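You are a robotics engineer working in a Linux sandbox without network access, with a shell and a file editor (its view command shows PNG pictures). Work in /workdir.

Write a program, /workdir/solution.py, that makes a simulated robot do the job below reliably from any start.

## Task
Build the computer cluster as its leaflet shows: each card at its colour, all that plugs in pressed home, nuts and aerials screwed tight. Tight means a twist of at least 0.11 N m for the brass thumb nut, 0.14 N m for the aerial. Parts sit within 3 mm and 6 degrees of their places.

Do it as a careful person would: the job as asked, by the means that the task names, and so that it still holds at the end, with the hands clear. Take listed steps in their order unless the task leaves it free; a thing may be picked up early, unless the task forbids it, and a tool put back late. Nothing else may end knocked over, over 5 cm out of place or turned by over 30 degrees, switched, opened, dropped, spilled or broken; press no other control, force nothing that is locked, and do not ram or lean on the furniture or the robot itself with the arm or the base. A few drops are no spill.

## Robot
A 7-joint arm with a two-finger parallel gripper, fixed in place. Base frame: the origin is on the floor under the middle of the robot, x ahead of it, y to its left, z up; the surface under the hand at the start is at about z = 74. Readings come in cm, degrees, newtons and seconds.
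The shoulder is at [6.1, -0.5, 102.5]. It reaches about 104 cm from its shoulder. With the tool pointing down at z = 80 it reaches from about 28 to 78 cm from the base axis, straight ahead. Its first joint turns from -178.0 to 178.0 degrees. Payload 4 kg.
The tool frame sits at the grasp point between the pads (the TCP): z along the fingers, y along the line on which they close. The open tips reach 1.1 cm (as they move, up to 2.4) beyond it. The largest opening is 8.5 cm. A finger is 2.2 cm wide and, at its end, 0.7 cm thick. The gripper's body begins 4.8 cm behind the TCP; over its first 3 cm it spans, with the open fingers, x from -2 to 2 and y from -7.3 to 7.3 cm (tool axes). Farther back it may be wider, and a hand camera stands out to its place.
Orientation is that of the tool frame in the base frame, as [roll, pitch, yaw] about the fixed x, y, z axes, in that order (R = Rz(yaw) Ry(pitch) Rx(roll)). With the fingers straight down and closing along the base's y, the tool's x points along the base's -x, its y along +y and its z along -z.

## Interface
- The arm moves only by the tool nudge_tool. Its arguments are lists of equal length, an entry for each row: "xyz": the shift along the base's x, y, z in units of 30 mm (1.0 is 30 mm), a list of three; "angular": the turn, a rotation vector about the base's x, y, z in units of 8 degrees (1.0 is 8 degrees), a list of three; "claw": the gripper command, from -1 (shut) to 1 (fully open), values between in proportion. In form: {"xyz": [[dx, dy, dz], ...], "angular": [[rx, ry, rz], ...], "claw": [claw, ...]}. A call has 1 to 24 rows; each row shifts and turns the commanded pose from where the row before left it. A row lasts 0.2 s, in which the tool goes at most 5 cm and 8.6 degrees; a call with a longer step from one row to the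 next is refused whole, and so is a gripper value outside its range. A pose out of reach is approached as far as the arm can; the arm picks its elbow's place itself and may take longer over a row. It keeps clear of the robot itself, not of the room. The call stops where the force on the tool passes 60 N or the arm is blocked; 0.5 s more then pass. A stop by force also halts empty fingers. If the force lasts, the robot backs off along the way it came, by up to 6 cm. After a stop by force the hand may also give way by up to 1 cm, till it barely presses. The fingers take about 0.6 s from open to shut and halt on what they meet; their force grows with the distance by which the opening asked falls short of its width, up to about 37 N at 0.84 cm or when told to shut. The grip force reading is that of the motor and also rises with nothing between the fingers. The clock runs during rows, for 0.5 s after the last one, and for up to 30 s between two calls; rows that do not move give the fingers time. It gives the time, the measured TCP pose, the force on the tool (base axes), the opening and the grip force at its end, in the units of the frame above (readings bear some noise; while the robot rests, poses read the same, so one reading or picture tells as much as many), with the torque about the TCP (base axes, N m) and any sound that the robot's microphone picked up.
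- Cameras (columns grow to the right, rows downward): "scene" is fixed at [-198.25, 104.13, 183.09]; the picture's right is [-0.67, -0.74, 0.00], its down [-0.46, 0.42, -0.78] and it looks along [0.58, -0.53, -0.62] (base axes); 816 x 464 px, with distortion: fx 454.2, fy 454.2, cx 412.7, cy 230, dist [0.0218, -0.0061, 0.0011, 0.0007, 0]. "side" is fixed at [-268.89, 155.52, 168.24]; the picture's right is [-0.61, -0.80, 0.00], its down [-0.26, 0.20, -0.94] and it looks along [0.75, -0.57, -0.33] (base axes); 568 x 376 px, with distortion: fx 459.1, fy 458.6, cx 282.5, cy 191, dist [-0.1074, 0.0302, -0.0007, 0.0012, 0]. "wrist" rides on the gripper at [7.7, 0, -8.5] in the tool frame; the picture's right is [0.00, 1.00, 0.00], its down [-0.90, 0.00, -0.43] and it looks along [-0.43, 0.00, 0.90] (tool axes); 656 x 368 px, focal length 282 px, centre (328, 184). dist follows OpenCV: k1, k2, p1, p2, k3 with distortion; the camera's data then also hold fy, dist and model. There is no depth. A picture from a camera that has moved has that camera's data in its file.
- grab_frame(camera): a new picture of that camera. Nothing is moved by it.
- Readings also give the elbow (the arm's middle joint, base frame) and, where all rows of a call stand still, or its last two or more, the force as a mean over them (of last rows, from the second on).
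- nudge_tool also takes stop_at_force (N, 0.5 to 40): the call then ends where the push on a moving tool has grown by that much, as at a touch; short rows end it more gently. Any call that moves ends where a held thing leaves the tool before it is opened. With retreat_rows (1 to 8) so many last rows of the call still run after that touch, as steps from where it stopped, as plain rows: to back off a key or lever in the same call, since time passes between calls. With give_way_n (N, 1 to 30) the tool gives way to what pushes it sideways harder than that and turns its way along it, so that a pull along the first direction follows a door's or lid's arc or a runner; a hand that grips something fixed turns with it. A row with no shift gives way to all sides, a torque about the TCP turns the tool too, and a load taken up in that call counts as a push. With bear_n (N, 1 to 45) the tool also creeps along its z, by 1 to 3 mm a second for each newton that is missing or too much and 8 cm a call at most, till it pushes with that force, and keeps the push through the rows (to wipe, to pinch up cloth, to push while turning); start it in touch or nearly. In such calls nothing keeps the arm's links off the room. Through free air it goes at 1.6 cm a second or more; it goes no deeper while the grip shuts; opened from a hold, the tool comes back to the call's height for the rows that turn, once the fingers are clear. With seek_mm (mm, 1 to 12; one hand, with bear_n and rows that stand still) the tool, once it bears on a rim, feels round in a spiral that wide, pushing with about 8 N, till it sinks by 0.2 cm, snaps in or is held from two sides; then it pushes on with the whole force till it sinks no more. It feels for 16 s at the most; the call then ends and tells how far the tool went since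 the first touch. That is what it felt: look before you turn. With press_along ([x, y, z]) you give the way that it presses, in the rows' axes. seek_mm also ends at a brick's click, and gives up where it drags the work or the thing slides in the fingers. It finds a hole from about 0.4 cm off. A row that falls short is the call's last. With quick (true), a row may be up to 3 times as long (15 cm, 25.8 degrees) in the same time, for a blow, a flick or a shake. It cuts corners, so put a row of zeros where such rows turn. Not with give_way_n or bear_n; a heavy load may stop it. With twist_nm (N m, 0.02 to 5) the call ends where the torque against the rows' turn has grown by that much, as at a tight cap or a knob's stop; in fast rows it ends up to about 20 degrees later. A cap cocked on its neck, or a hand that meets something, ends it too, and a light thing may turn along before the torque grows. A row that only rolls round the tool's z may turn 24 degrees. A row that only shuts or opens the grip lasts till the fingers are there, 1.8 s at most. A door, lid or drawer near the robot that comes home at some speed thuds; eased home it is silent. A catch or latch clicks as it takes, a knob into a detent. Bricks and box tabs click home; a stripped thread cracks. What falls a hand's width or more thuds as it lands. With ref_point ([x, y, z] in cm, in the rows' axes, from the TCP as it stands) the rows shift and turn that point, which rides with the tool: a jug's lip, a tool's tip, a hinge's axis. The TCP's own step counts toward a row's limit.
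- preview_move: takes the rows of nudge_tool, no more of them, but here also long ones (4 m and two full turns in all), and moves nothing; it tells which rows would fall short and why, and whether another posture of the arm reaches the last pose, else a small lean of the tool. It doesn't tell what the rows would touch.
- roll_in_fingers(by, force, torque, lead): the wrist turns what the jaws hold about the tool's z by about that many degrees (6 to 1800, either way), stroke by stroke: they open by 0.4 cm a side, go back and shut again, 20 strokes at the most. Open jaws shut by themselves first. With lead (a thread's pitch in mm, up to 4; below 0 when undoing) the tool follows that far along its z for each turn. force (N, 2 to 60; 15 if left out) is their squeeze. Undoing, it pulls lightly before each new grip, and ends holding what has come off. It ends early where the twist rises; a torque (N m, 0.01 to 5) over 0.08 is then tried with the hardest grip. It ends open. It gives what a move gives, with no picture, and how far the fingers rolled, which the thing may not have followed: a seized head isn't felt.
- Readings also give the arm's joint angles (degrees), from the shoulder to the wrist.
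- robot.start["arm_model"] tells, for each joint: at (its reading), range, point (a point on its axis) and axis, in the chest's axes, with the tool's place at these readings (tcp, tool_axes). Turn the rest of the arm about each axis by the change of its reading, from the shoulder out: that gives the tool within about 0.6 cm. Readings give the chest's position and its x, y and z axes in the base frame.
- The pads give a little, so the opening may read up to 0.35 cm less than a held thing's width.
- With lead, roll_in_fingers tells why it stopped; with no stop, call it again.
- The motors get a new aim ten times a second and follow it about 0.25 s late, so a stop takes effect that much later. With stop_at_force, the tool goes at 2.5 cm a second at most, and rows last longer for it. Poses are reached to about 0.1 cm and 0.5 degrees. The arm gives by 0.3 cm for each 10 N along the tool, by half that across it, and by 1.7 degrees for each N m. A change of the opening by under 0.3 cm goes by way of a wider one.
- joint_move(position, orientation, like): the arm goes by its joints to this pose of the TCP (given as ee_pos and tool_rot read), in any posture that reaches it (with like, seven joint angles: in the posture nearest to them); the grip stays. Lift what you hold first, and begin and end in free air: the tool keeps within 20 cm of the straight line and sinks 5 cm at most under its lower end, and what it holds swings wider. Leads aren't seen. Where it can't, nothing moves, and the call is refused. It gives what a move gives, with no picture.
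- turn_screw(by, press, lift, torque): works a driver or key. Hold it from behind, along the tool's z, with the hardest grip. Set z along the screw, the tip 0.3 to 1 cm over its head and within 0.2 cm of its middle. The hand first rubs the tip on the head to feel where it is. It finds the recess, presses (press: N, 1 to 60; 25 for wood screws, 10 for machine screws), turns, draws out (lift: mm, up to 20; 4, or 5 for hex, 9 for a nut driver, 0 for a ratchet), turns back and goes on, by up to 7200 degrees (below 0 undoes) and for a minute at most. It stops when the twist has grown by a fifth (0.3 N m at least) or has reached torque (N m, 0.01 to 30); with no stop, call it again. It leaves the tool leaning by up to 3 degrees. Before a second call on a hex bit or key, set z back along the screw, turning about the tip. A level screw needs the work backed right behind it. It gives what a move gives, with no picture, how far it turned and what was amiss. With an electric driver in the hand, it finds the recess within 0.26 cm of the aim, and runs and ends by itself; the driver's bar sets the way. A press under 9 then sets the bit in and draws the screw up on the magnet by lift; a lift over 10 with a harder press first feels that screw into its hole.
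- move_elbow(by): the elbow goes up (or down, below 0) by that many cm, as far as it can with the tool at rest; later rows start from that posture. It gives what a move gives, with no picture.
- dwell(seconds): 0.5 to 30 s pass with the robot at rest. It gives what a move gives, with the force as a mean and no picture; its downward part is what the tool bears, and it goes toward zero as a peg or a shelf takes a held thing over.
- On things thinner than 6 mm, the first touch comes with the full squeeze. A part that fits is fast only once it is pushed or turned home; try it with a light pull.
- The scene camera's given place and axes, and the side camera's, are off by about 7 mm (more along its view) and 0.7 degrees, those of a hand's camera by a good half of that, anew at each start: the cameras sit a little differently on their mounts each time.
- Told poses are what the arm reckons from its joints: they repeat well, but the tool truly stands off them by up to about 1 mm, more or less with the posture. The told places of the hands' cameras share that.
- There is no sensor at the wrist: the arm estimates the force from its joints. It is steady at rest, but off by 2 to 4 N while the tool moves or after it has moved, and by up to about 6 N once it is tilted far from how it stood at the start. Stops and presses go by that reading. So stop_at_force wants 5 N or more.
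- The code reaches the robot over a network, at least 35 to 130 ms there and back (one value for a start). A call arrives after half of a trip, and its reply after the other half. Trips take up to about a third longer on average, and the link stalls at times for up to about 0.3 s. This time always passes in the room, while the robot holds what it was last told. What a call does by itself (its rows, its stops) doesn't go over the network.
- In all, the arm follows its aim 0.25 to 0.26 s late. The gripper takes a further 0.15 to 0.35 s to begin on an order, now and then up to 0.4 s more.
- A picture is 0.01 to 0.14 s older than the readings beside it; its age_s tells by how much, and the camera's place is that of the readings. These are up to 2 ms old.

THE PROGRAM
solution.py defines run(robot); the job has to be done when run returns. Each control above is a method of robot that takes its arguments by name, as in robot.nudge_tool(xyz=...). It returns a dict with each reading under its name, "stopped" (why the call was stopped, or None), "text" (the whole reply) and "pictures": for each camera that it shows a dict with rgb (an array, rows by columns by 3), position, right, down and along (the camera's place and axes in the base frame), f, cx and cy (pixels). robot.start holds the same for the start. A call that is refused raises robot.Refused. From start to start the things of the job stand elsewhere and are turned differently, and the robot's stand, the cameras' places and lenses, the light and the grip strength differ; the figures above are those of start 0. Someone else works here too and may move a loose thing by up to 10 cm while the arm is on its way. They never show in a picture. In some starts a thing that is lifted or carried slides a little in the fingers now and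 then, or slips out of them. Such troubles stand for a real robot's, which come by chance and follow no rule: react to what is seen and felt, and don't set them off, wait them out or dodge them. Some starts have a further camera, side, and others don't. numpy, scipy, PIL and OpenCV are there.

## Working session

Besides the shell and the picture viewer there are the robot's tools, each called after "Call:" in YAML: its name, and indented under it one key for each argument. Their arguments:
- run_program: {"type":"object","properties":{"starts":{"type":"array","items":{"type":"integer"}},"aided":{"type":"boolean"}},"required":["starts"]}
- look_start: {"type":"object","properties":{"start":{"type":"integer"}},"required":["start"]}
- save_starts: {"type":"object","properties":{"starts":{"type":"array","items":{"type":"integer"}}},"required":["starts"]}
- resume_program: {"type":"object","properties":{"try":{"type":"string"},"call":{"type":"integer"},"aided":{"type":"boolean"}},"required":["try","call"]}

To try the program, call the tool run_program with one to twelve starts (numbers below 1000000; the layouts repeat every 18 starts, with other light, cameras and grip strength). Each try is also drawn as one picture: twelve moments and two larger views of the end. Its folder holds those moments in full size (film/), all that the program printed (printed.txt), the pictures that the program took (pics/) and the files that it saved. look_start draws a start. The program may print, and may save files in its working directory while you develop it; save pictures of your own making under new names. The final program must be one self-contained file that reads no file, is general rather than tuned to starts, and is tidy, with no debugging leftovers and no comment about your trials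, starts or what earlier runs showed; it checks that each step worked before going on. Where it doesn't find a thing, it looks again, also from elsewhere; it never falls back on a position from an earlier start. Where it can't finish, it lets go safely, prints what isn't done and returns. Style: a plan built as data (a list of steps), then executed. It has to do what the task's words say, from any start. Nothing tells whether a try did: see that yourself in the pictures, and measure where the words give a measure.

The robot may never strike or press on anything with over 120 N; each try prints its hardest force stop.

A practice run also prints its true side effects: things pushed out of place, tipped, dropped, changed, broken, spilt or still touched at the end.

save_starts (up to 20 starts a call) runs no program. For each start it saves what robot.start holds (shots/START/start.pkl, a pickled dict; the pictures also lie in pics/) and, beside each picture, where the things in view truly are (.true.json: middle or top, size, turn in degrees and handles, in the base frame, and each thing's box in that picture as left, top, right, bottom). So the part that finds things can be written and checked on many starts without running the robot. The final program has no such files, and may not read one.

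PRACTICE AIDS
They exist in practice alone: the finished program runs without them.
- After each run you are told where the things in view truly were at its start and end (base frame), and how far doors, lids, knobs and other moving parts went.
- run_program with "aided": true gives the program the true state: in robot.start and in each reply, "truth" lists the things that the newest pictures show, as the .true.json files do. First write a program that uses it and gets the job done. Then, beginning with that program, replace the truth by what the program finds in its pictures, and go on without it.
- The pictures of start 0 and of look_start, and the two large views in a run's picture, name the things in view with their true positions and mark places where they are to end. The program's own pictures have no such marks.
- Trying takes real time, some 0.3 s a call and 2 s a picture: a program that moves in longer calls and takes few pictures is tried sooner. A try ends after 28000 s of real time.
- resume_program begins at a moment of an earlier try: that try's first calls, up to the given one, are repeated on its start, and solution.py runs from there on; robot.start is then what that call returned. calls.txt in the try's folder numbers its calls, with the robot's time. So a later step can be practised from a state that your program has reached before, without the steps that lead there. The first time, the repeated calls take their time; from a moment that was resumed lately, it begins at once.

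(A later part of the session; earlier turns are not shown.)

Call:
run_program:
  starts: [8,4]
  aided: true

```text
start 8: the program ran to its end; ended at 1412 s after 443 calls; force stops 0; side effects: none; picture: runs/013_start8/film.png
truly, at the start (base frame, cm): cluster chassis middle [38.2, 36.8, 79.6], turned -45.0 degrees; dust filter middle [64.9, 22.1, 77.9], turned -45.0 degrees; cluster fan middle [50.0, 19.5, 77.0], turned -151.0 degrees; locking bar middle [30.6, 24.3, 74.4], turned -48.0 degrees; red computer card middle [25.5, 58.7, 78.6], turned -45.0 degrees; boot stick middle [6.6, 49.9, 76.2], turned -45.0 degrees; yellow computer card middle [20.4, 63.8, 78.6], turned -45.0 degrees; boot stick middle [9.1, 47.5, 76.2], turned -45.0 degrees; green computer card middle [28.0, 56.1, 78.6], turned -45.0 degrees; boot stick middle [11.5, 45.1, 76.2], turned -45.0 degrees; blue computer card middle [22.9, 61.2, 78.6], turned -45.0 degrees; boot stick middle [13.9, 42.7, 76.2], turned -45.0 degrees; storage drive middle [59.3, 27.7, 78.3], turned -45.0 degrees; storage drive middle [62.1, 24.9, 78.3], turned -45.0 degrees; power module middle [39.9, 8.9, 75.7], turned 99.0 degrees; radio module middle [52.0, -2.7, 75.3], turned -50.0 degrees
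truly, at the end (base frame, cm): cluster chassis middle [38.0, 35.9, 79.6], turned -44.0 degrees; dust filter middle [28.3, 45.2, 78.6], turned -44.0 degrees; cluster fan middle [30.7, 43.0, 78.1], turned -44.0 degrees; locking bar middle [37.0, 34.9, 84.0], turned -43.0 degrees; red computer card middle [34.6, 39.2, 79.4], turned -44.0 degrees; yellow computer card middle [36.9, 37.0, 79.4], turned -44.0 degrees; boot stick middle [42.4, 33.6, 84.6], turned -44.0 degrees; green computer card middle [39.2, 34.8, 79.4], turned -44.0 degrees; boot stick middle [40.2, 35.8, 84.6], turned -44.0 degrees; blue computer card middle [41.5, 32.6, 79.4], turned -44.0 degrees; boot stick middle [37.9, 38.1, 84.6], turned -43.0 degrees; storage drive middle [45.5, 28.7, 79.0], turned -44.0 degrees; storage drive middle [47.7, 26.7, 79.0], turned -43.0 degrees; power module middle [29.4, 34.5, 76.9], turned 136.0 degrees; radio module middle [37.0, 27.3, 76.5], turned -44.0 degrees; aerial middle [33.5, 50.4, 81.5], turned 123.0 degrees
radio module: the radio module was not where it had been seen
thumb nut: the thumb nut did not go home

start 4: the program ran to its end; ended at 471 s after 230 calls; force stops 0; side effects: cl yellow is still touched; picture: runs/013_start4/film.png
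truly, at the start (base frame, cm): cluster chassis middle [48.8, 33.2, 79.6], turned -45.0 degrees; dust filter middle [75.5, 18.5, 77.9], turned -45.0 degrees; cluster fan middle [57.3, -2.7, 77.0], turned -171.0 degrees; locking bar middle [27.6, 27.9, 74.4], turned 135.0 degrees; red computer card middle [36.1, 55.1, 78.6], turned -45.0 degrees; yellow computer card middle [31.0, 60.2, 78.6], turned -45.0 degrees; green computer card middle [38.6, 52.6, 78.6], turned -45.0 degrees; blue computer card middle [33.5, 57.7, 78.6], turned -45.0 degrees; storage drive middle [69.9, 24.2, 78.3], turned -45.0 degrees; storage drive middle [72.7, 21.4, 78.3], turned -45.0 degrees; power module middle [74.2, -0.4, 75.7], turned -100.0 degrees; radio module middle [50.3, 8.2, 75.3], turned -101.0 degrees; aerial middle [67.9, 11.3, 78.9], turned -45.0 degrees; brass thumb nut middle [46.8, 15.7, 74.6], turned 93.0 degrees; aerial middle [70.7, 8.5, 78.9], turned -45.0 degrees
truly, at the end (base frame, cm): cluster chassis middle [48.6, 33.2, 79.6], turned -44.0 degrees; dust filter middle [39.0, 42.5, 78.6], turned -44.0 degrees; cluster fan middle [41.3, 40.2, 78.1], turned -44.0 degrees; locking bar middle [27.6, 27.9, 74.4], turned 135.0 degrees; red computer card middle [45.3, 36.5, 79.4], turned -44.0 degrees; boot stick middle [17.3, 46.4, 76.2], turned -45.0 degrees; yellow computer card middle [47.5, 34.3, 84.3], turned -44.0 degrees; boot stick middle [19.7, 44.0, 76.2], turned -45.0 degrees; green computer card middle [38.6, 52.6, 78.6], turned -45.0 degrees; boot stick middle [22.1, 41.6, 76.2], turned -45.0 degrees; blue computer card middle [33.5, 57.7, 78.6], turned -45.0 degrees; boot stick middle [24.5, 39.2, 76.2], turned -45.0 degrees; storage drive middle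 [58.2, 23.8, 79.0], turned -44.0 degrees; storage drive middle [56.0, 25.9, 79.0], turned -45.0 degrees; power module middle [40.1, 31.9, 76.9], turned -44.0 degrees; radio module middle [47.5, 24.6, 76.5], turned 135.0 degrees
yellow card: the yellow card did not go home
yellow card: the yellow card did not go home
yellow card: the yellow card did not go home
yellow card: the yellow card did not go home
yellow card: the yellow card did not go home
yellow card: the yellow card did not go home
Not done: yellow card
```

```bash
cd /workdir && ls && ls runs | tail -20 && wc -l src/*.py && cat runs/013_start4/log.txt | cut -c1-260 | tail -150
```

```text
build.py
data
dev
pics
runs
shots
solution.py
src
start0
v
008_start11
009_start11
010_start11
011_start0
011_start1
011_start2
012_start10
012_start12
012_start13
012_start14
012_start15
012_start3
012_start4
012_start5
012_start6
012_start7
012_start8
012_start9
013_start4
013_start8
  174 src/a_geometry.py
  145 src/b_models.py
  253 src/c_vision.py
  126 src/d_search.py
  132 src/e_arm.py
  119 src/f_scene.py
  128 src/g_grips.py
  368 src/h_builder.py
 1445 total
  54 p13 c32 pocket boot stick 0.60 d [-0.01 -0.02 -0.  ] [ 0. -0. -0.] 
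  54 p13 c32 pocket boot stick 0.59 d [-0.   -0.02 -0.  ] [ 0.  -0.4 -0. ] 
  54 p13 c32 pocket aerial 0.57 d [-0.01 -0.    0.  ] [-0.   0.2 -0. ] ERR [-0.1  -0.03 -0.04] yaw0 tilt0/0
  54 p13 c32 pocket aerial 0.60 d [-0.02 -0.01  0.  ] [-0.   0.1 -0. ] ERR [-0.12 -0.02 -0.04] yaw0 tilt0/0
  54 p13 c32 pocket aerial 0.68 d [-0.01 -0.01  0.  ] [-0.   0.2 -0. ] ERR [-0.1  -0.03 -0.04] yaw0 tilt0/0
  54 p13 c32 spot power module 0.37 d [0. 0. 0.] [0. 0. 0.] ERR [-0.05 -0.08 -0.03] yaw0 tilt0/0
  54 p13 c32 spot radio module 0.59 d [0. 0. 0.] [0. 0. 0.] ERR [-0.08  0.   -0.02] yaw0 tilt0/0
  54 p13 c32 spot fan 0.52 d [0. 0. 0.] [0. 0. 0.] ERR [-0.13 -0.06 -0.03] yaw0 tilt0/0
  54 p13 c32 spot locking bar 0.75 d [0. 0. 0.] [0. 0. 0.] ERR [-0.16 -0.05 -0.02] yaw0 tilt0/0
  54 p13 c32 spot thumb nut 0.61 d [0. 0. 0.] [0. 0. 0.] ERR [-0.16 -0.06  0.02] yaw85 tilt0/0
  54 p13 c32 spot thumb nut 0.47 d [0. 0. 0.] [0. 0. 0.] ERR [-15.9   29.94   0.04] yaw87 tilt0/0
  54 p13 c32 === STEP 0 power module real 88
  92 p15 c36 inspect power module 0.42 d [0. 0. 0.] [0. 0. 0.] ERR [-0.08 -0.04 -0.02] yaw1 tilt0/0 0.42 0.44
  92 p15 c36 plan power module cost 1.81 w2.5 grip [0.   0.   1.67] lean0 roll81 open4.3 c0.09 | lean0 roll-88 open3.0 c1.02
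  97 p16 c38 follow power module 0.64 d [-0.02  0.02 -0.  ] [ 0.  -0.  -0.9] ERR [-0.1  -0.02 -0.02] yaw-0 tilt0/0
 104 p16 c41 gripped power module 2.54 2.60
 111 p17 c45 held power module 0.58 d [ 0.03 -0.04  0.02] [-0.5 -0.7  0. ] ERR [-0.12  0.01  0.05] yaw-0 tilt1/1
 111 p17 c45 follow chassis 0.78 d [-0.    0.01 -0.  ] [ 0.   0.1 -0. ] ERR [-0.14  0.03 -0.02] yaw0 tilt0/0
 115 p18 c47 held power module 0.28 d [-0.04 -0.04 -0.02] [-0.8  0.7 -0.2] ERR [-0.01 -0.1   0.12] yaw0 tilt1/1
 115 p18 c47 follow chassis 0.63 d [-0.   -0.01  0.02] [-0. -0. -0.] ERR [-0.15  0.02 -0.01] yaw-0 tilt0/0
 117 p18 c48 before power module [0.02 0.04 1.2 ] ERR [ 0.01 -0.04  0.14] yaw-0 tilt0/1
 128 p18 c49 seek power module [ 0.13 -0.01  0.15] it sank and bears again, or is held from t snap [0.07, -0.03, -0.6] F [0.0, 0.8, -0.2] w 2.60 j7 85.10 ERR [0.02 0.02 0.09] yaw0 tilt0/1
 132 p19 c54 follow chassis 0.75 d [ 0.01 -0.02  0.  ] [-0. -0.  0.] ERR [-0.14  0.   -0.  ] yaw0 tilt0/0
 132 p19 c54 confirm power module 0.70 d [-0.    0.    0.34] [-0.  -0.6  0.2] ERR [-0.12  0.02  0.27] yaw0 tilt1/1
 132 p19 c54 === STEP 1 radio module real 167
 138 p21 c58 inspect radio module 0.56 d [0. 0. 0.] [0. 0. 0.] ERR [-0.07  0.02 -0.01] yaw1 tilt0/0 0.56 0.56
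 138 p21 c58 plan radio module cost 2.09 w2.4 grip [0.   0.   1.66] lean0 roll69 open4.2 c0.18 | lean0 roll-76 open2.9 c1.03
 145 p22 c60 follow radio module 0.64 d [0.01 0.02 0.  ] [-0.  -0.  -0.2] ERR [-0.06  0.04 -0.01] yaw0 tilt0/0
 152 p22 c63 gripped radio module 2.37 2.39
 159 p23 c67 held radio module 0.64 d [-0.03  0.03 -0.01] [0.6 0.3 0.3] ERR [-0.11  0.01  0.12] yaw0 tilt1/0
 159 p23 c67 follow chassis 0.73 d [-0.    0.02  0.01] [-0.1 -0.   0. ] ERR [-0.15  0.03  0.01] yaw0 tilt0/0
 163 p24 c69 held radio module 0.70 d [-0.01  0.06  0.  ] [0.6 0.3 0.5] ERR [-0.1   0.05  0.01] yaw-1 tilt1/0
 163 p24 c69 follow chassis 0.59 d [ 0. -0.  0.] [-0. -0.  0.] ERR [-0.15  0.03  0.01] yaw0 tilt0/0
 165 p24 c70 before radio module [ 0.06 -0.04  1.25] ERR [0.01 0.02 0.02] yaw-0 tilt0/0
 170 p24 c71 seek radio module [0.09 0.04 0.06] it sank and bears again, or is held from t snap [-0.02, 0.03, -0.58] F [0.3, 0.8, 1.3] w 2.39 j7 -49.20 ERR [-0.06  0.    0.03] yaw-0 tilt0/0
 176 p25 c77 follow chassis 0.67 d [-0.01 -0.01 -0.02] [0.  0.1 0. ] ERR [-0.16  0.01 -0.02] yaw0 tilt0/0
 176 p25 c77 confirm radio module 0.15 d [-0.   -0.   -0.03] [ 0.  -0.2 -0.2] ERR [-0.17 -0.05 -0.09] yaw-0 tilt0/0
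 176 p25 c77 === STEP 2 dust filter real 225
 176 p25 c77 plan dust filter cost 0.74 w0.8 grip [0.   0.04 5.4 ] lean7 roll31 open2.6 c0.07 | lean7 roll-8 open2.6 c0.14
 180 p26 c79 follow drive 0.41 d [-0.04  0.   -0.  ] [ 0.  -0.1 -0.1] ERR [-0.15 -0.05 -0.02] yaw-0 tilt0/0
 180 p26 c79 follow dust filter 0.51 d [-0.05  0.01 -0.  ] [-0.   0.2  1.9] ERR [-0.13  0.03 -0.01] yaw1 tilt1/0
 185 p26 c82 gripped dust filter 0.80 0.81
 192 p27 c86 held dust filter 0.74 d [-0.   -0.03  0.  ] [-0.4  0.1 -0.4] ERR [-0.07 -0.06 -0.01] yaw1 tilt1/0
 192 p27 c86 follow chassis 0.62 d [-0.01  0.02  0.03] [ 0.  -0.1  0. ] ERR [-0.18  0.03  0.01] yaw0 tilt0/0
 197 p28 c88 held dust filter 0.69 d [-0.   -0.01  0.  ] [-0.2 -0.1 -0.1] ERR [-0.15 -0.01  0.05] yaw0 tilt0/0
 197 p28 c88 follow chassis 0.60 d [ 0.04 -0.01  0.01] [-0.  0.  0.] ERR [-0.13  0.01  0.02] yaw0 tilt0/0
 198 p28 c89 before dust filter [-0.   -0.    2.12] ERR [-0.12 -0.03 -0.02] yaw0 tilt0/0
 217 p28 c90 seek dust filter [-0.23 -0.17 -0.02]  None [-0.16, -0.29, -0.01] F [0.3, 1.7, 8.1] w 0.81 j7 -10.00 ERR [-0.1  -0.02 -0.06] yaw0 tilt1/1
 222 p29 c95 follow chassis 0.61 d [-0.15 -0.05 -0.  ] [ 0.  -0.   0.5] ERR [-0.09 -0.04  0.01] yaw-0 tilt0/0
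 222 p29 c95 confirm dust filter 0.57 d [ 0.   -0.   -0.02] [ 0.   0.2 -0.2] ERR [-0.14 -0.07 -0.06] yaw-1 tilt0/0
 222 p29 c95 === STEP 3 fan real 286
 229 p31 c99 inspect fan 0.44 d [0. 0. 0.] [0. 0. 0.] ERR [-0.15 -0.02 -0.03] yaw0 tilt0/0 0.44 0.46
 229 p31 c99 plan fan cost 3.25 w2.0 grip [0.   1.03 4.34] lean0 roll-76 open3.8 c0.08 | lean0 roll-3 open2.5 c2.17
 232 p32 c101 follow fan 0.47 d [-0.01  0.28  0.  ] [0.  0.  0.1] ERR [-0.16  0.26 -0.03] yaw1 tilt0/0
 238 p32 c104 gripped fan 2.00 2.01
 245 p33 c108 held fan 0.32 d [ 0.01 -0.02  0.01] [-0.2 -0.1 -0.2] ERR [-0.14 -0.09  0.1 ] yaw1 tilt0/0
 245 p33 c108 follow chassis 0.63 d [ 0.   -0.02  0.01] [ 0.  0. -0.] ERR [-0.08 -0.05  0.02] yaw-0 tilt0/0
 249 p34 c110 held fan 0.32 d [-0.   -0.03  0.  ] [-0.4 -0.2 -0.1] ERR [-0.16 -0.15  0.1 ] yaw0 tilt1/0
 249 p34 c110 follow chassis 0.62 d [0.   0.04 0.  ] [-0.  0. -0.] ERR [-0.08 -0.01  0.02] yaw-0 tilt0/0
 251 p34 c111 before fan [-0.02 -0.01  2.04] ERR [-0.16 -0.2   0.09] yaw0 tilt0/1
 261 p34 c112 seek fan [-0.05 -0.17  0.16] it sank and bears again, or is held from t None [-0.21, -0.22, 0.09] F [0.3, 1.0, -0.3] w 2.01 j7 -6.30 ERR [-0.18 -0.1   0.11] yaw-0 tilt2/2
 265 p35 c117 follow chassis 0.57 d [-0.02 -0.02 -0.02] [ 0.1 -0.   0.1] ERR [-0.1  -0.04  0.01] yaw-0 tilt0/0
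 265 p35 c117 confirm fan 0.53 d [ 0.   -0.01  0.66] [0.1 0.3 0. ] ERR [-0.09 -0.03  0.59] yaw-0 tilt0/0
 265 p35 c117 === STEP 4 drive real 339
 265 p35 c117 plan drive cost 0.51 w0.8 grip [ 0.   -0.    5.65] lean0 roll24 open2.6 c0.07 | lean0 roll21 open2.6 c0.02
 269 p36 c119 follow drive 0.52 d [ 0.02 -0.   -0.  ] [0.1 0.1 0.1] ERR [-0.13 -0.08 -0.02] yaw-0 tilt0/0
 269 p36 c119 follow drive 0.56 d [-0.01 -0.02 -0.  ] [0.  0.2 0.4] ERR [-0.17 -0.07 -0.03] yaw0 tilt0/0
 275 p36 c122 gripped drive 0.80 0.81
 279 p37 c126 held drive 0.74 d [ 0.01 -0.01  0.01] [-0.3 -0.3 -0.2] ERR [-0.14 -0.03 -0.01] yaw0 tilt0/0
 279 p37 c126 follow chassis 0.58 d [-0.    0.01  0.01] [-0.  0. -0.] ERR [-0.11 -0.03  0.02] yaw-0 tilt0/0
 283 p38 c128 held drive 0.65 d [ 0.01 -0.02  0.01] [-0.  -0.2 -0.4] ERR [-0.16 -0.06 -0.  ] yaw1 tilt1/0
 283 p38 c128 follow chassis 0.63 d [ 0.01 -0.01 -0.01] [-0.  0. -0.] ERR [-0.1  -0.03  0.  ] yaw-0 tilt0/0
 285 p38 c129 before drive [-0.04  0.03  2.74] ERR [-0.16 -0.08  0.01] yaw0 tilt0/0
 288 p38 c130 seek drive [ 0.01 -0.07 -0.01] it sank and bears again, or is held from t snap [-0.01, -0.08, -0.08] F [1.5, 1.5, 0.0] w 0.81 j7 17.70 ERR [-0.12 -0.08 -0.04] yaw1 tilt0/0
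 293 p39 c135 follow chassis 0.60 d [-0.   -0.01 -0.01] [ 0. -0.  0.] ERR [-0.11 -0.04 -0.  ] yaw-0 tilt0/0
 293 p39 c135 confirm drive 0.69 d [0.   0.   0.02] [ 0.  -0.  -0.3] ERR [-0.13 -0.02 -0.02] yaw0 tilt0/0
 293 p39 c135 === STEP 5 drive real 369
 293 p39 c135 plan drive cost 1.22 w0.8 grip [ 0.  -0.   6.2] lean0 roll27 open2.6 c0.01 | lean0 roll18 open1.3 c0.73
 296 p40 c137 follow drive 0.47 d [-0.03  0.03 -0.  ] [-0.  -0.   0.3] ERR [-0.13 -0.03 -0.02] yaw0 tilt0/0
 302 p40 c140 gripped drive 0.80 0.81
 307 p41 c144 held drive 0.68 d [0.   0.   0.01] [-0.3 -0.1 -0.1] ERR [-0.09  0.04  0.03] yaw0 tilt0/0
 307 p41 c144 follow chassis 0.60 d [ 0.02  0.   -0.01] [-0. -0. -0.] ERR [-0.09 -0.04 -0.01] yaw-0 tilt0/0
 313 p42 c147 held drive 0.53 d [-0.   -0.01  0.  ] [-0.4 -0.1 -0.2] ERR [-0.1  -0.02  0.01] yaw0 tilt1/1
 313 p42 c147 follow chassis 0.54 d [-0.03  0.02  0.02] [-0.  0. -0.] ERR [-0.11 -0.02  0.01] yaw-0 tilt0/0
 315 p42 c148 before drive [ 0.01 -0.08  2.68] ERR [-0.06 -0.07 -0.04] yaw0 tilt0/0
 318 p42 c149 seek drive [ 0.04 -0.03 -0.03] it sank and bears again, or is held from t snap [0.05, 0.01, -0.08] F [-0.5, 1.3, -1.4] w 0.81 j7 14.60 ERR [-0.14 -0.05 -0.05] yaw1 tilt0/0
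 323 p43 c154 follow chassis 0.55 d [ 0.01 -0.02  0.01] [ 0. -0. -0.] ERR [-0.1  -0.04  0.02] yaw-0 tilt0/0
 323 p43 c154 confirm drive 0.68 d [ 0.   -0.   -0.01] [ 0.1 -0.  -0.2] ERR [-0.18 -0.03 -0.03] yaw0 tilt0/0
 323 p43 c154 === STEP 6 red card real 399
 323 p43 c154 plan red card cost 3.60 w1.6 grip [0.   0.   7.65] lean7 roll-16 open2.1 c2.05 | lean7 roll2 open2.4 c0.51
 327 p44 c156 follow green card 0.58 d [ 0.02 -0.06 -0.  ] [0.1 0.3 0. ] ERR [-0.15 -0.05 -0.12] yaw0 tilt3/3
 327 p44 c156 follow blue card 0.57 d [ 0.02  0.04 -0.  ] [-0.1 -0.1 -0.5] ERR [-0.07  0.    0.12] yaw-0 tilt3/3
 327 p44 c156 follow red card 0.54 d [-0.05  0.01  0.  ] [0.  0.4 0.1] ERR [-0.18  0.07  0.  ] yaw0 tilt3/3
 332 p44 c159 gripped red card 1.60 1.61
 337 p45 c163 held red card 0.47 d [-0.   -0.06  0.  ] [ 0.3 -0.  -1.4] ERR [ 0.02 -0.02  0.01] yaw2 tilt0/1
 337 p45 c163 follow chassis 0.59 d [ 0.01 -0.07 -0.01] [-0.1  0.  -0. ] ERR [-0.09 -0.11  0.01] yaw-0 tilt0/0
 342 p46 c166 held red card 0.46 d [ 0.   -0.04  0.01] [-0.1 -0.2 -0.7] ERR [-0.05 -0.02 -0.03] yaw1 tilt0/1
 342 p46 c166 follow chassis 0.54 d [-0.    0.07 -0.01] [ 0.1 -0.   0. ] ERR [-0.09 -0.05  0.  ] yaw-0 tilt0/0
 344 p46 c167 before red card [-0.16 -0.    4.7 ] ERR [-0.   -0.12  0.07] yaw1 tilt1/2
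 352 p46 c168 seek red card [ 0.09 -0.03  0.05] it sank and bears again, or is held from t snap [-0.05, 0.09, -0.58] F [-2.4, -2.2, 1.5] w 1.61 j7 -1.50 ERR [-0.13 -0.1   0.03] yaw-0 tilt1/1
 356 p47 c172 follow chassis 0.53 d [0.01 0.02 0.01] [-0.1  0.   0. ] ERR [-0.09 -0.02  0.01] yaw-0 tilt0/0
 356 p47 c172 confirm red card 0.67 d [-0.    0.   -0.01] [-0.  -0.5 -0.2] ERR [-0.11  0.05 -0.03] yaw-1 tilt1/1
 356 p47 c172 === STEP 7 yellow card real 434
 356 p47 c172 plan yellow card cost 2.62 w1.6 grip [ 0.   -0.    7.35] lean0 roll-23 open2.8 c0.16 | lean0 roll6 open2.1 c1.74
 361 p48 c174 follow blue card 0.56 d [ 0.   -0.02 -0.  ] [ 0.  -0.2  0.3] ERR [-0.09 -0.01  0.12] yaw0 tilt3/3
 361 p48 c174 follow yellow card 0.53 d [-0.01  0.09 -0.  ] [-0.1  0.3 -0.2] ERR [-0.11  0.06  0.25] yaw-0 tilt3/3
 368 p48 c177 gripped yellow card 1.60 1.64
 374 p49 c181 held yellow card 0.34 d [ 0.   -0.01  0.  ] [-0.1 -0.4 -0.6] ERR [-0.02 -0.05  0.27] yaw0 tilt0/2
 374 p49 c181 follow chassis 0.52 d [-0.01 -0.02 -0.  ] [-0. -0. -0.] ERR [-0.1  -0.03  0.01] yaw-0 tilt0/0
 379 p50 c184 held yellow card 0.30 d [ 0.   -0.01  0.01] [-0.1 -0.3 -0.6] ERR [ 0.05 -0.01  0.34] yaw0 tilt0/2
 379 p50 c184 follow chassis 0.49 d [ 0. -0. -0.] [-0.  0.  0.] ERR [-0.1  -0.03  0.  ] yaw-0 tilt0/0
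 381 p50 c185 before yellow card [ 0.06 -0.09  4.7 ] ERR [ 0.02 -0.11  0.27] yaw-1 tilt1/1
 387 p50 c186 seek yellow card [ 0.2  -0.04  0.29] it sank and bears again, or is held from t snap [0.05, 0.08, -0.58] F [0.5, 0.4, 0.0] w 1.61 j7 1.40 ERR [-0.04 -0.04  0.26] yaw-0 tilt1/0
 389 p50 c187   ! nudge_tool pop None [47.52, 34.41, 90.19] [-1.0, 1.1, -0.9] 1.61
 391 p51 c190 held yellow card 0.38 d [ 0.01 -0.05  0.01] [ 0.  -0.3 -0.6] ERR [-0.04  0.01  0.32] yaw0 tilt1/0
 391 p51 c190 follow chassis 0.50 d [ 0.    0.01 -0.01] [ 0. -0. -0.] ERR [-0.1  -0.03 -0.01] yaw-0 tilt0/0
 395 p52 c193 held yellow card 0.38 d [ 0.   -0.07  0.01] [ 0.2 -0.3 -0.9] ERR [-0.01  0.04  0.24] yaw1 tilt1/1
 395 p52 c193 follow chassis 0.47 d [-0.01  0.01 -0.  ] [-0.  0.  0.] ERR [-0.1  -0.02 -0.01] yaw-0 tilt0/0
 397 p52 c195 before yellow card [0.04 0.09 4.82] ERR [0.03 0.03 0.28] yaw-0 tilt0/1
 406 p52 c196 seek yellow card [0.18 0.09 0.31] it sank and bears again, or is held from t snap [0.07, -0.06, -0.61] F [1.3, 0.0, 1.2] w 1.61 j7 2.50 ERR [-0.03 -0.    0.27] yaw1 tilt1/0
 408 p52 c197   ! nudge_tool pop None [47.56, 34.29, 90.15] [-1.0, 0.6, -1.2] 1.61
 410 p53 c200 held yellow card 0.48 d [-0.   -0.05 -0.01] [-0.2 -0.4 -0.3] ERR [-0.01  0.07  0.29] yaw1 tilt0/1
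 410 p53 c200 follow chassis 0.52 d [-0.03 -0.03  0.01] [ 0.  0. -0.] ERR [-0.13 -0.05  0.  ] yaw-0 tilt0/0
 414 p54 c203 held yellow card 0.44 d [ 0.   -0.06  0.01] [-0.1 -0.2 -0.2] ERR [0.02 0.09 0.3 ] yaw1 tilt0/1
 414 p54 c203 follow chassis 0.49 d [ 0.01  0.01 -0.  ] [ 0. -0.  0.] ERR [-0.12 -0.04  0.  ] yaw-0 tilt0/0
 416 p54 c204 before yellow card [0.01 0.05 4.76] ERR [-0.01  0.1   0.23] yaw0 tilt0/1
 423 p54 c205 seek yellow card [0.15 0.09 0.27] it sank and bears again, or is held from t snap [-0.04, 0.05, -0.6] F [-1.3, 1.0, 3.0] w 1.61 j7 1.30 ERR [-0.03  0.03  0.24] yaw-0 tilt1/1
 425 p54 c206   ! nudge_tool pop None [47.49, 34.39, 90.24] [-0.9, 0.7, -1.1] 1.61
 427 p55 c209 held yellow card 0.48 d [-0.   -0.06 -0.01] [-0.4 -0.3 -0.1] ERR [-0.09  0.09  0.25] yaw-0 tilt1/1
 427 p55 c209 follow chassis 0.53 d [-0.   -0.01  0.01] [ 0.  0. -0.] ERR [-0.12 -0.05  0.01] yaw-0 tilt0/0
 430 p56 c211 held yellow card 0.44 d [ 0.01 -0.04  0.01] [-0.1 -0.3  0.1] ERR [-0.06  0.15  0.24] yaw-0 tilt0/1
 430 p56 c211 follow chassis 0.49 d [ 0.02  0.01 -0.  ] [ 0. -0.  0.] ERR [-0.1  -0.05  0.01] yaw-0 tilt0/0
 432 p56 c212 before yellow card [-0.03 -0.    4.77] ERR [-0.05  0.05  0.25] yaw0 tilt0/1
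 439 p56 c213 seek yellow card [0.17 0.14 0.26] it sank and bears again, or is held from t snap [0.04, 0.04, -0.6] F [-0.2, 1.2, 1.4] w 1.61 j7 1.40 ERR [0.01 0.06 0.24] yaw-0 tilt1/0
 440 p56 c214   ! nudge_tool pop None [47.45, 34.41, 90.23] [-0.6, 0.9, -1.0] 1.61
 442 p57 c217 held yellow card 0.49 d [ 0.02 -0.04  0.02] [-0.3 -0.4 -0. ] ERR [0.01 0.12 0.24] yaw1 tilt1/1
 442 p57 c217 follow chassis 0.53 d [-0.01 -0.01 -0.02] [-0.  0.  0.] ERR [-0.11 -0.06 -0.01] yaw-0 tilt0/0
 445 p58 c219 held yellow card 0.43 d [ 0.01 -0.04  0.01] [-0.2 -0.4  0.2] ERR [-0.07  0.17  0.25] yaw0 tilt1/1
 445 p58 c219 follow chassis 0.50 d [0. 0. 0.] [ 0. -0.  0.] ERR [-0.11 -0.06 -0.01] yaw-0 tilt0/0
 447 p58 c220 before yellow card [ 0.03 -0.    4.8 ] ERR [-0.    0.04  0.26] yaw0 tilt0/1
 454 p58 c221 seek yellow card [0.13 0.11 0.29] it sank and bears again, or is held from t snap [-0.04, 0.02, -0.6] F [-1.4, -0.4, 0.7] w 1.61 j7 1.00 ERR [-0.04  0.05  0.25] yaw-0 tilt1/1
 456 p58 c222   ! nudge_tool pop None [47.43, 34.45, 90.18] [-0.6, 1.6, -0.4] 1.61
 458 p59 c225 held yellow card 0.48 d [ 0.01 -0.04  0.02] [-0.2 -0.2  0.1] ERR [-0.02  0.12  0.23] yaw-0 tilt0/1
 458 p59 c225 follow chassis 0.55 d [-0.03 -0.01  0.01] [-0.  0. -0.] ERR [-0.14 -0.06 -0.  ] yaw-0 tilt0/0
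 461 p60 c227 held yellow card 0.45 d [ 0.01 -0.03  0.01] [-0.2 -0.3  0.2] ERR [-0.06  0.13  0.28] yaw-1 tilt0/1
 461 p60 c227 follow chassis 0.48 d [ 0.03 -0.02  0.  ] [ 0. -0. -0.] ERR [-0.11 -0.09 -0.  ] yaw-0 tilt0/0
 463 p60 c228 before yellow card [-0.07 -0.07  4.76] ERR [0.   0.04 0.23] yaw-0 tilt0/1
 469 p60 c229 seek yellow card [0.15 0.1  0.27] it sank and bears again, or is held from t snap [0.07, -0.03, -0.6] F [-0.2, 2.4, 0.4] w 1.61 j7 1.80 ERR [0.02 0.05 0.24] yaw-0 tilt1/0
 471 p60 c230   ! nudge_tool pop None [47.47, 34.33, 90.21] [-0.4, 0.4, -1.9] 1.61
 471 p60 c230 end real 595
```

```bash
cd /workdir && cat src/h_builder.py
```

```text
# ---------------------------------------------------------------- getting about and looking

CRUISE = TABLE + 11.5       # the least height at which the hand and its load travel
SURVEY = (                  # (azimuth, radius) of a spot, and the camera's (roll, distance, lean)
    [((azimuth, 62), (150, 43, 18)) for azimuth in (10, 40, 70)]
    + [((azimuth, 68), (80, 34, -10)) for azimuth in (65, 38, 10)]
    + [((azimuth, 42), (0, 38, 0)) for azimuth in (15, 48, 80)])
CALIBRATION = [(-145, 28, -10), (-90, 28, 25), (0, 28, -15), (90, 28, -20), (145, 28, 15)]


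def viewpoint(target, bearing, distance, lean):
    """The tool pose from which the camera sees the target clear of the fingers."""
    sight = turn(EY, -15) @ pose(-EZ * distance)
    return hand_pose(target, bearing) @ turn(EY, -lean) @ pose(sight[:3, 3] - NOMINAL_MOUNT[:3, 3])


class Scout:
    """Takes the hand safely over the bench, and finds things with its camera."""

    def __init__(self, arm, scene):
        self.arm, self.scene = arm, scene

    def moving_bodies(self, tool):
        """The hand with its load; an empty one also as it is when it has opened."""
        loads = [(part.kind.shape, tool @ part.place) for part in self.scene.held_by(self.arm)]
        return [(hand_shape(round(self.arm.opening, 1)), tool)] + (loads or [(hand_shape(WIDEST), tool)])

    def above(self, tool, level):
        lowest = min(apply(at, shape.corners)[..., 2].min() for shape, at in self.moving_bodies(tool))
        return raised(tool, max(0, level - lowest))

    def is_free(self, tool, margin=1.5):
        others = self.scene.bodies(self.arm)
        return all(clearance(shape, at, others, margin) >= margin for shape, at in self.moving_bodies(tool))

    def travel(self, target):
        """Goes over the target by the lowest free way, opening an empty hand as it goes."""
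        arm = self.arm
        for level in CRUISE + np.arange(0, 20, 1.5):
            ends = [arm.eased(self.above(tool, level)) for tool in (arm.at, target)]
            path = [arm.eased(tool) for tool in arm.line(*ends, 3.5)]
            if all(map(self.is_free, path)):
                break
        rise = arm.line(arm.at, self.above(arm.at, level), 2.5)
        if apart(arm.at, rise[-1])[0] > 0.3:
            arm.glide(*map(arm.eased, rise[1:]))
        arm.lift_elbow()
        if not self.scene.held_by(arm):
            arm.aperture = WIDEST
        arm.glide(*path[1:])
        distance, angle = apart(arm.at, path[-1])
        if distance > 1.5 or angle > 6:
            debug("unwind", distance, angle, arm.reply["joint angles"])
            arm.glide(self.above(arm.at, level + 10))
            arm.unwind(arm.eased(self.above(target, level + 10)))
            arm.glide(path[-1])
        if arm.opening < arm.aperture - 0.3:
            arm.nudge()

    def look(self, tool=None):
        if tool is not None:
            self.travel(tool)
        picture = self.arm.robot.grab_frame(camera="wrist")["pictures"]["wrist"]
        return View(picture, self.arm.opening, self.scene.lens)

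    def look_at(self, target, roll, distance, lean):
        return self.look(viewpoint(target, bearing_of(target - self.arm.shoulder) + roll, distance, lean))

    def survey(self, shift=0):
        """Views of the whole table, from places that are turned by the shift (degrees)."""
        base = pose([*self.arm.shoulder[:2], TABLE])
        return [self.look_at(apply(base @ turn(EZ, azimuth + shift), EX * radius), *camera)
                for (azimuth, radius), camera in SURVEY]

    def look_round(self, thing, distance, count):
        """Views of a thing's place from several sides that leave it in sight."""
        arm, others = self.arm, self.scene.bodies(thing, self.arm)
        target = thing.middle
        options = []
        for bearing, lean, more in itertools.product(range(0, 360, 20), (-15, 0, 15, 30), (0, 5)):
            tool = viewpoint(target, bearing, distance + more, lean)
            if arm.reaches(tool) and self.above(tool, CRUISE)[2, 3] < tool[2, 3] + 1 and self.is_free(tool, 2):
                sight = np.linspace(target, (tool @ NOMINAL_MOUNT)[:3, 3], 40)
                room = min(shape.distance(apply(inverse(at), sight[4:]), 2) for shape, at in [(GROUND, pose()), *others])
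                options.append((tool, unit(sight[-1] - target), room - more / 15))
        views, sights = [], []
        for _ in range(min(count, len(options))):
            roll = arm.attitude(arm.at)[0]
            merits = [merit - abs(arm.attitude(tool)[0] - roll) / 150 - abs(sight[2] - 0.88)
                      + 4 * min([0.65] + [norm(sight - taken) for taken in sights])
                      for tool, sight, merit in options]
            tool, sight, _ = options.pop(int(np.argmax(merits)))
            views.append(self.look(tool))
            sights.append(sight)
        return views

    def take_stock(self):
        """Finds the chassis, calibrates the camera on it, and finds everything else."""
        scene = self.scene
        views = self.survey()
        scene.balance_colours(views)
        for shift in (30, -30, None):
            found = scene.sightings(scene.chassis, views, self.arm.shoulder, 90)
            if found and found[0][0] > SEEN:
                break
            if shift is None:
                raise Setback("the chassis was not found")
            views += self.survey(shift)
        scene.chassis.put(found[0][1])
        scene.calibrate(views)
        close = [self.look_at(apply(scene.chassis.at, 2 * EZ), *camera) for camera in CALIBRATION]
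        scene.calibrate(views + close)
        views += close
        debug("lens", step_between(pose(), scene.lens.offset), found[0][0])
        for thing in [scene.leaflet, *scene.racks]:
            self.spot(thing, views, 36 if thing is scene.leaflet else 48)
        scene.fill_racks(views)
        for part in scene.parts:
            if part.missing:
                self.spot(part, views, 52)

    def spot(self, thing, views, span):
        """Notes a thing where the views show it best within a span of the chassis."""
        for score, at in self.scene.sightings(thing, views, self.scene.chassis.middle, span)[:1]:
            if score > 0.7 * SEEN:
                thing.put(at)
            debug("spot", thing, score, at)

    def inspect(self, thing):
        """Looks closely at and round a thing's supposed place, and tells whether it is there."""
        scene, size = self.scene, thing.kind.shape.radius
        views = self.look_round(thing, 20 + 0.5 * size, 2)
        if not views:
            return False
        if thing.holder:
            return scene.follow(thing, views)
        found = [scene.refit(thing, views, ON_TABLE) or (0, thing.at)]
        found += scene.sightings(thing, views, thing.middle, size + 10)
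        score, at = max(found, key=lambda entry: entry[0])
        thing.put(at)
        propped = scene.refit(thing, views, ANYHOW)
        debug("inspect", thing, score, at, found[0][0], propped and propped[0])
        if propped and propped[0] > 1.15 * score:
            score, at = propped
        thing.put(at)
        thing.quality = score
        return score > SEEN

    def locate(self, thing):
        """Makes sure of a thing's pose: where it was, else near there, else anywhere on the table."""
        scene = self.scene
        if not thing.missing and self.inspect(thing):
            return
        last = thing.at
        for shift in ([None] if last is not None else []) + [0, 14]:
            thing.place, thing.holder, thing.missing, thing.quality = last, None, True, 0
            if shift is None:
                views, centre, span = self.look_round(thing, 32, 3), thing.middle, 25
            else:
                views, centre, span = self.survey(shift), scene.chassis.middle, 60
            scene.fill_racks(views)
            if not thing.missing and self.inspect(thing):
                return
            thing.missing, tried = True, []
            for score, at in scene.sightings(thing, views, centre, span):
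                if score > 0.6 * SEEN and len(tried) < 3 and all(norm(at[:2, 3] - spot) > 5 for spot in tried):
                    tried.append(at[:2, 3])
                    thing.put(at)
                    if self.inspect(thing):
                        return
        thing.place, thing.holder, thing.missing = last, None, True
        raise Setback(f"the {thing.kind.name} was not found")


# ---------------------------------------------------------------- the plan and its steps

@dataclass
class Step:
    """One part to put in: its seat on the chassis, how deep it enters, and how it is made fast."""
    kind: Kind
    seat: tuple
    entry: float
    press: float            # N
    twist: float = 0.0      # N m, for a part that is screwed on
    thread: float = 0.0     # how far such a part stands above its seat before it is turned


PLAN = [
    Step(POWER, (-5.2, -6.9, 1.15), entry=0.75, press=30),
    Step(RADIO, (5.2, -6.9, 1.15), entry=0.75, press=30),
    Step(FILTER, (-13.4, 0, BOARD_TOP), entry=1.55, press=15),
    Step(FAN, (-10.2, 0, BOARD_TOP), entry=1.55, press=15),
    *(Step(DRIVE, (x, 0, BOARD_TOP), entry=2.15, press=20) for x in (13.4, 10.4)),
    *(Step(CARDS[colour], (x, 0, 1.2), entry=4.25, press=30) for colour, x in SLOTS.items()),
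    Step(BAR, (0, -1.4, 9.6), entry=1.5, press=10),
    *(Step(NUT, (*post, 10.4), entry=0.8, press=8, twist=0.17, thread=0.5) for post in POSTS),
    *(Step(STICK, (x, 1.4, 8.88), entry=0.7, press=22) for x in SLOTS.values()),
    *(Step(AERIAL, (*jack, 3.0), entry=1.1, press=8, twist=0.2, thread=0.23) for jack in JACKS),
]
ATTEMPTS = 6


class Builder:
    """Carries out the steps of a plan."""

    def __init__(self, robot, plan):
        self.arm = Arm(robot)
        self.scene = Scene(step.kind for step in plan)
        self.scout = Scout(self.arm, self.scene)
        self.held_width = 0.0

    def planner(self, part):
        return GripPlanner(self.arm, part.kind, self.scene.bodies(part))

    def site(self, step):
        at = self.scene.chassis.at @ pose(step.seat)
        return Site(at, 3, roll=80, headroom=4.5) if step.twist else Site(at, 20, headroom=step.entry + 2)

    def pick(self, part, stance):
        """Grips a part as the stance says, after a last look at it, and lifts it clear."""
        arm, scene = self.arm, self.scene
        part.put(stance.at, part.holder)
        view = self.scout.look(withdrawn(stance.tool, 5))
        for other in scene.held_by(part.holder) if part.holder in scene.racks else ():
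            if other is not part and norm(other.middle - part.middle) < 5:
                scene.follow(other, [view])
        if not scene.follow(part, [view]) or apart(part.at @ stance.grip.tool, stance.tool)[0] > 1:
            self.scout.locate(part)
            raise Setback(f"the {part.kind.name} was not where it had been seen")
        tool = part.at @ stance.grip.tool
        if part.holder:
            tool = pose(tool[:3, 3], (levelled(part.at) @ stance.grip.tool)[:3, :3])
        arm.set_opening(stance.opening)
        arm.creep(withdrawn(tool, 4), tool)
        place = inverse(arm.at) @ part.at
        arm.set_opening(0)
        debug("gripped", part, stance.grip.width, arm.opening)
        if not -0.4 < arm.opening - stance.grip.width < 0.3:
            self.let_go(stance.opening)
            part.quality = 0
            raise Setback(f"the fingers did not close on the {part.kind.name} as they should")
        between = centred(place, stance.grip.tool)
        upright = pose(part.at[:3, 3] - apply(arm.at, between[:3, 3])) @ arm.at if part.holder else arm.at
        part.place, part.holder, self.held_width = between, arm, arm.opening
        arm.glide(upright, raised(upright, 3), stride=0.8)

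    def let_go(self, opening, distance=4):
        self.arm.set_opening(opening)
        for part in self.scene.held_by(self.arm):
            part.put(part.at)
            part.quality = 0
        self.arm.glide(withdrawn(self.arm.at, distance), stride=1.5)

    def check_load(self, part, view):
        """Brings the pose of a part in the fingers up to date."""
        if self.arm.opening < self.held_width - 0.4:
            raise Setback(f"the {part.kind.name} has left the fingers")
        seen = self.scene.refit(part, [view], IN_FINGERS, self.arm.at[:3, :3])
        debug("held", part, *(seen or (0, None)))

    def aim(self, part, step, rise):
        """The stance that brings the held part to its seat, after a look from the present pose."""
        view = self.scout.look()
        self.check_load(part, view)
        if not self.scene.follow(self.scene.chassis, [view]):
            self.scout.locate(self.scene.chassis)
            raise Setback("the chassis was not where it had been seen")
        stance = self.placing(part, step)
        return stance, raised(stance.tool, step.entry + rise)

    def placing(self, part, step):
        stance = self.planner(part).stance(Grip(inverse(part.place), self.held_width), self.site(step))
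        if not stance:
            raise Setback(f"the {part.kind.name} cannot be put in as it is held")
        return stance

    def insert(self, part, step):
        """Brings the held part over its seat, feels it in and presses it home."""
        arm, chassis = self.arm, self.scene.chassis
        stance = self.placing(part, step)
        seat = inverse(chassis.at) @ stance.at
        self.scout.travel(raised(stance.tool, step.entry + 2))
        for rise in (1.5, 0.5):
            view = self.scout.look()
            self.check_load(part, view)
            if not self.scene.follow(chassis, [view]) or apart(chassis.at @ seat, stance.at)[0] > 1:
                self.scout.locate(chassis)
                raise Setback("the chassis was not where it had been seen")
            arm.creep(raised(chassis.at @ seat @ inverse(part.place), step.entry + rise))
        debug("before", part, chassis.at @ seat)
        reply = arm.nudge(bear_n=step.press, seek_mm=3, press_along=[0, 0, -1])
        miss = part.at[:3, 3] - apply(chassis.at, seat[:3, 3]) - EZ * step.thread
        debug("seek", part, miss, reply)
        if miss[2] > 0.25 or norm(miss[:2]) > 0.45:
            arm.glide(raised(arm.at, step.entry + 1 - miss[2]), stride=1)
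            raise Setback(f"the {part.kind.name} did not go home")
        return stance

    def tighten(self, part, step):
        """Screws on the part that the fingers hold on its thread."""
        arm = self.arm
        start = arm.at
        for _ in range(9):
            reply = arm.call("roll_in_fingers", by=480, torque=step.twist, lead=0.8)
            debug("roll", part, step_between(start, arm.at)[:3], reply)
            arm.aperture = self.held_width + 1
            if "torque asked" in (reply["stopped"] or ""):
                return
            if arm.opening < self.held_width - 0.4:
                raise Setback(f"the {part.kind.name} came off its thread")
            arm.glide(raised(start, -step.thread * 0.7))
        raise Setback(f"the {part.kind.name} did not come tight")

    def confirm(self, part, step):
        """Checks by sight that the part sits in its seat."""
        chassis = self.scene.chassis
        part.put(chassis.at @ pose(step.seat), chassis)
        view = self.scout.look(self.arm.at)
        self.scene.follow(chassis, [view])
        seen = self.scene.refit(part, [view], (0.03, 0.03, 0.5, 0.3, 1, 1), chassis.at[:3, :3])
        debug("confirm", part, *(seen or (0, None)))

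    def attempt(self, part, step):
        if part.holder is not self.arm:
            if part.missing or not (part.holder or part.quality):
                self.scout.locate(part)
            start = Site(levelled(part.at) if part.holder else part.at)
            chosen = self.planner(part).best(start, self.site(step))
            debug("plan", part, chosen)
            if not chosen:
                part.quality = 0
                raise Setback(f"no grip was found for the {part.kind.name}")
            stance = chosen[1]
            stance.at = part.at @ inverse(start.at) @ stance.at
            self.pick(part, stance)
        stance = self.insert(part, step)
        if step.twist:
            self.tighten(part, step)
        self.let_go(stance.opening)
        self.confirm(part, step)

    def recover(self):
        """Notes a part that has left the fingers as missing below the hand."""
        for part in self.scene.held_by(self.arm):
            if abs(self.arm.opening - self.held_width) > 0.4:
                part.put(pose([*part.middle[:2], TABLE]))
                part.missing = True

    def carry_out(self, part, step):
        for _ in range(ATTEMPTS):
            try:
                self.attempt(part, step)
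                return True
            except Setback as setback:
                print(f"{part.kind.name}: {setback}")
                self.recover()
        return False


def run(robot):
    builder = Builder(robot, PLAN)
    builder.scout.take_stock()
    for number, (part, step) in enumerate(zip(builder.scene.parts, PLAN)):
        debug("step", number, builder)
        if not builder.carry_out(part, step):
            print("Not done:", step.kind.name)
            return
```

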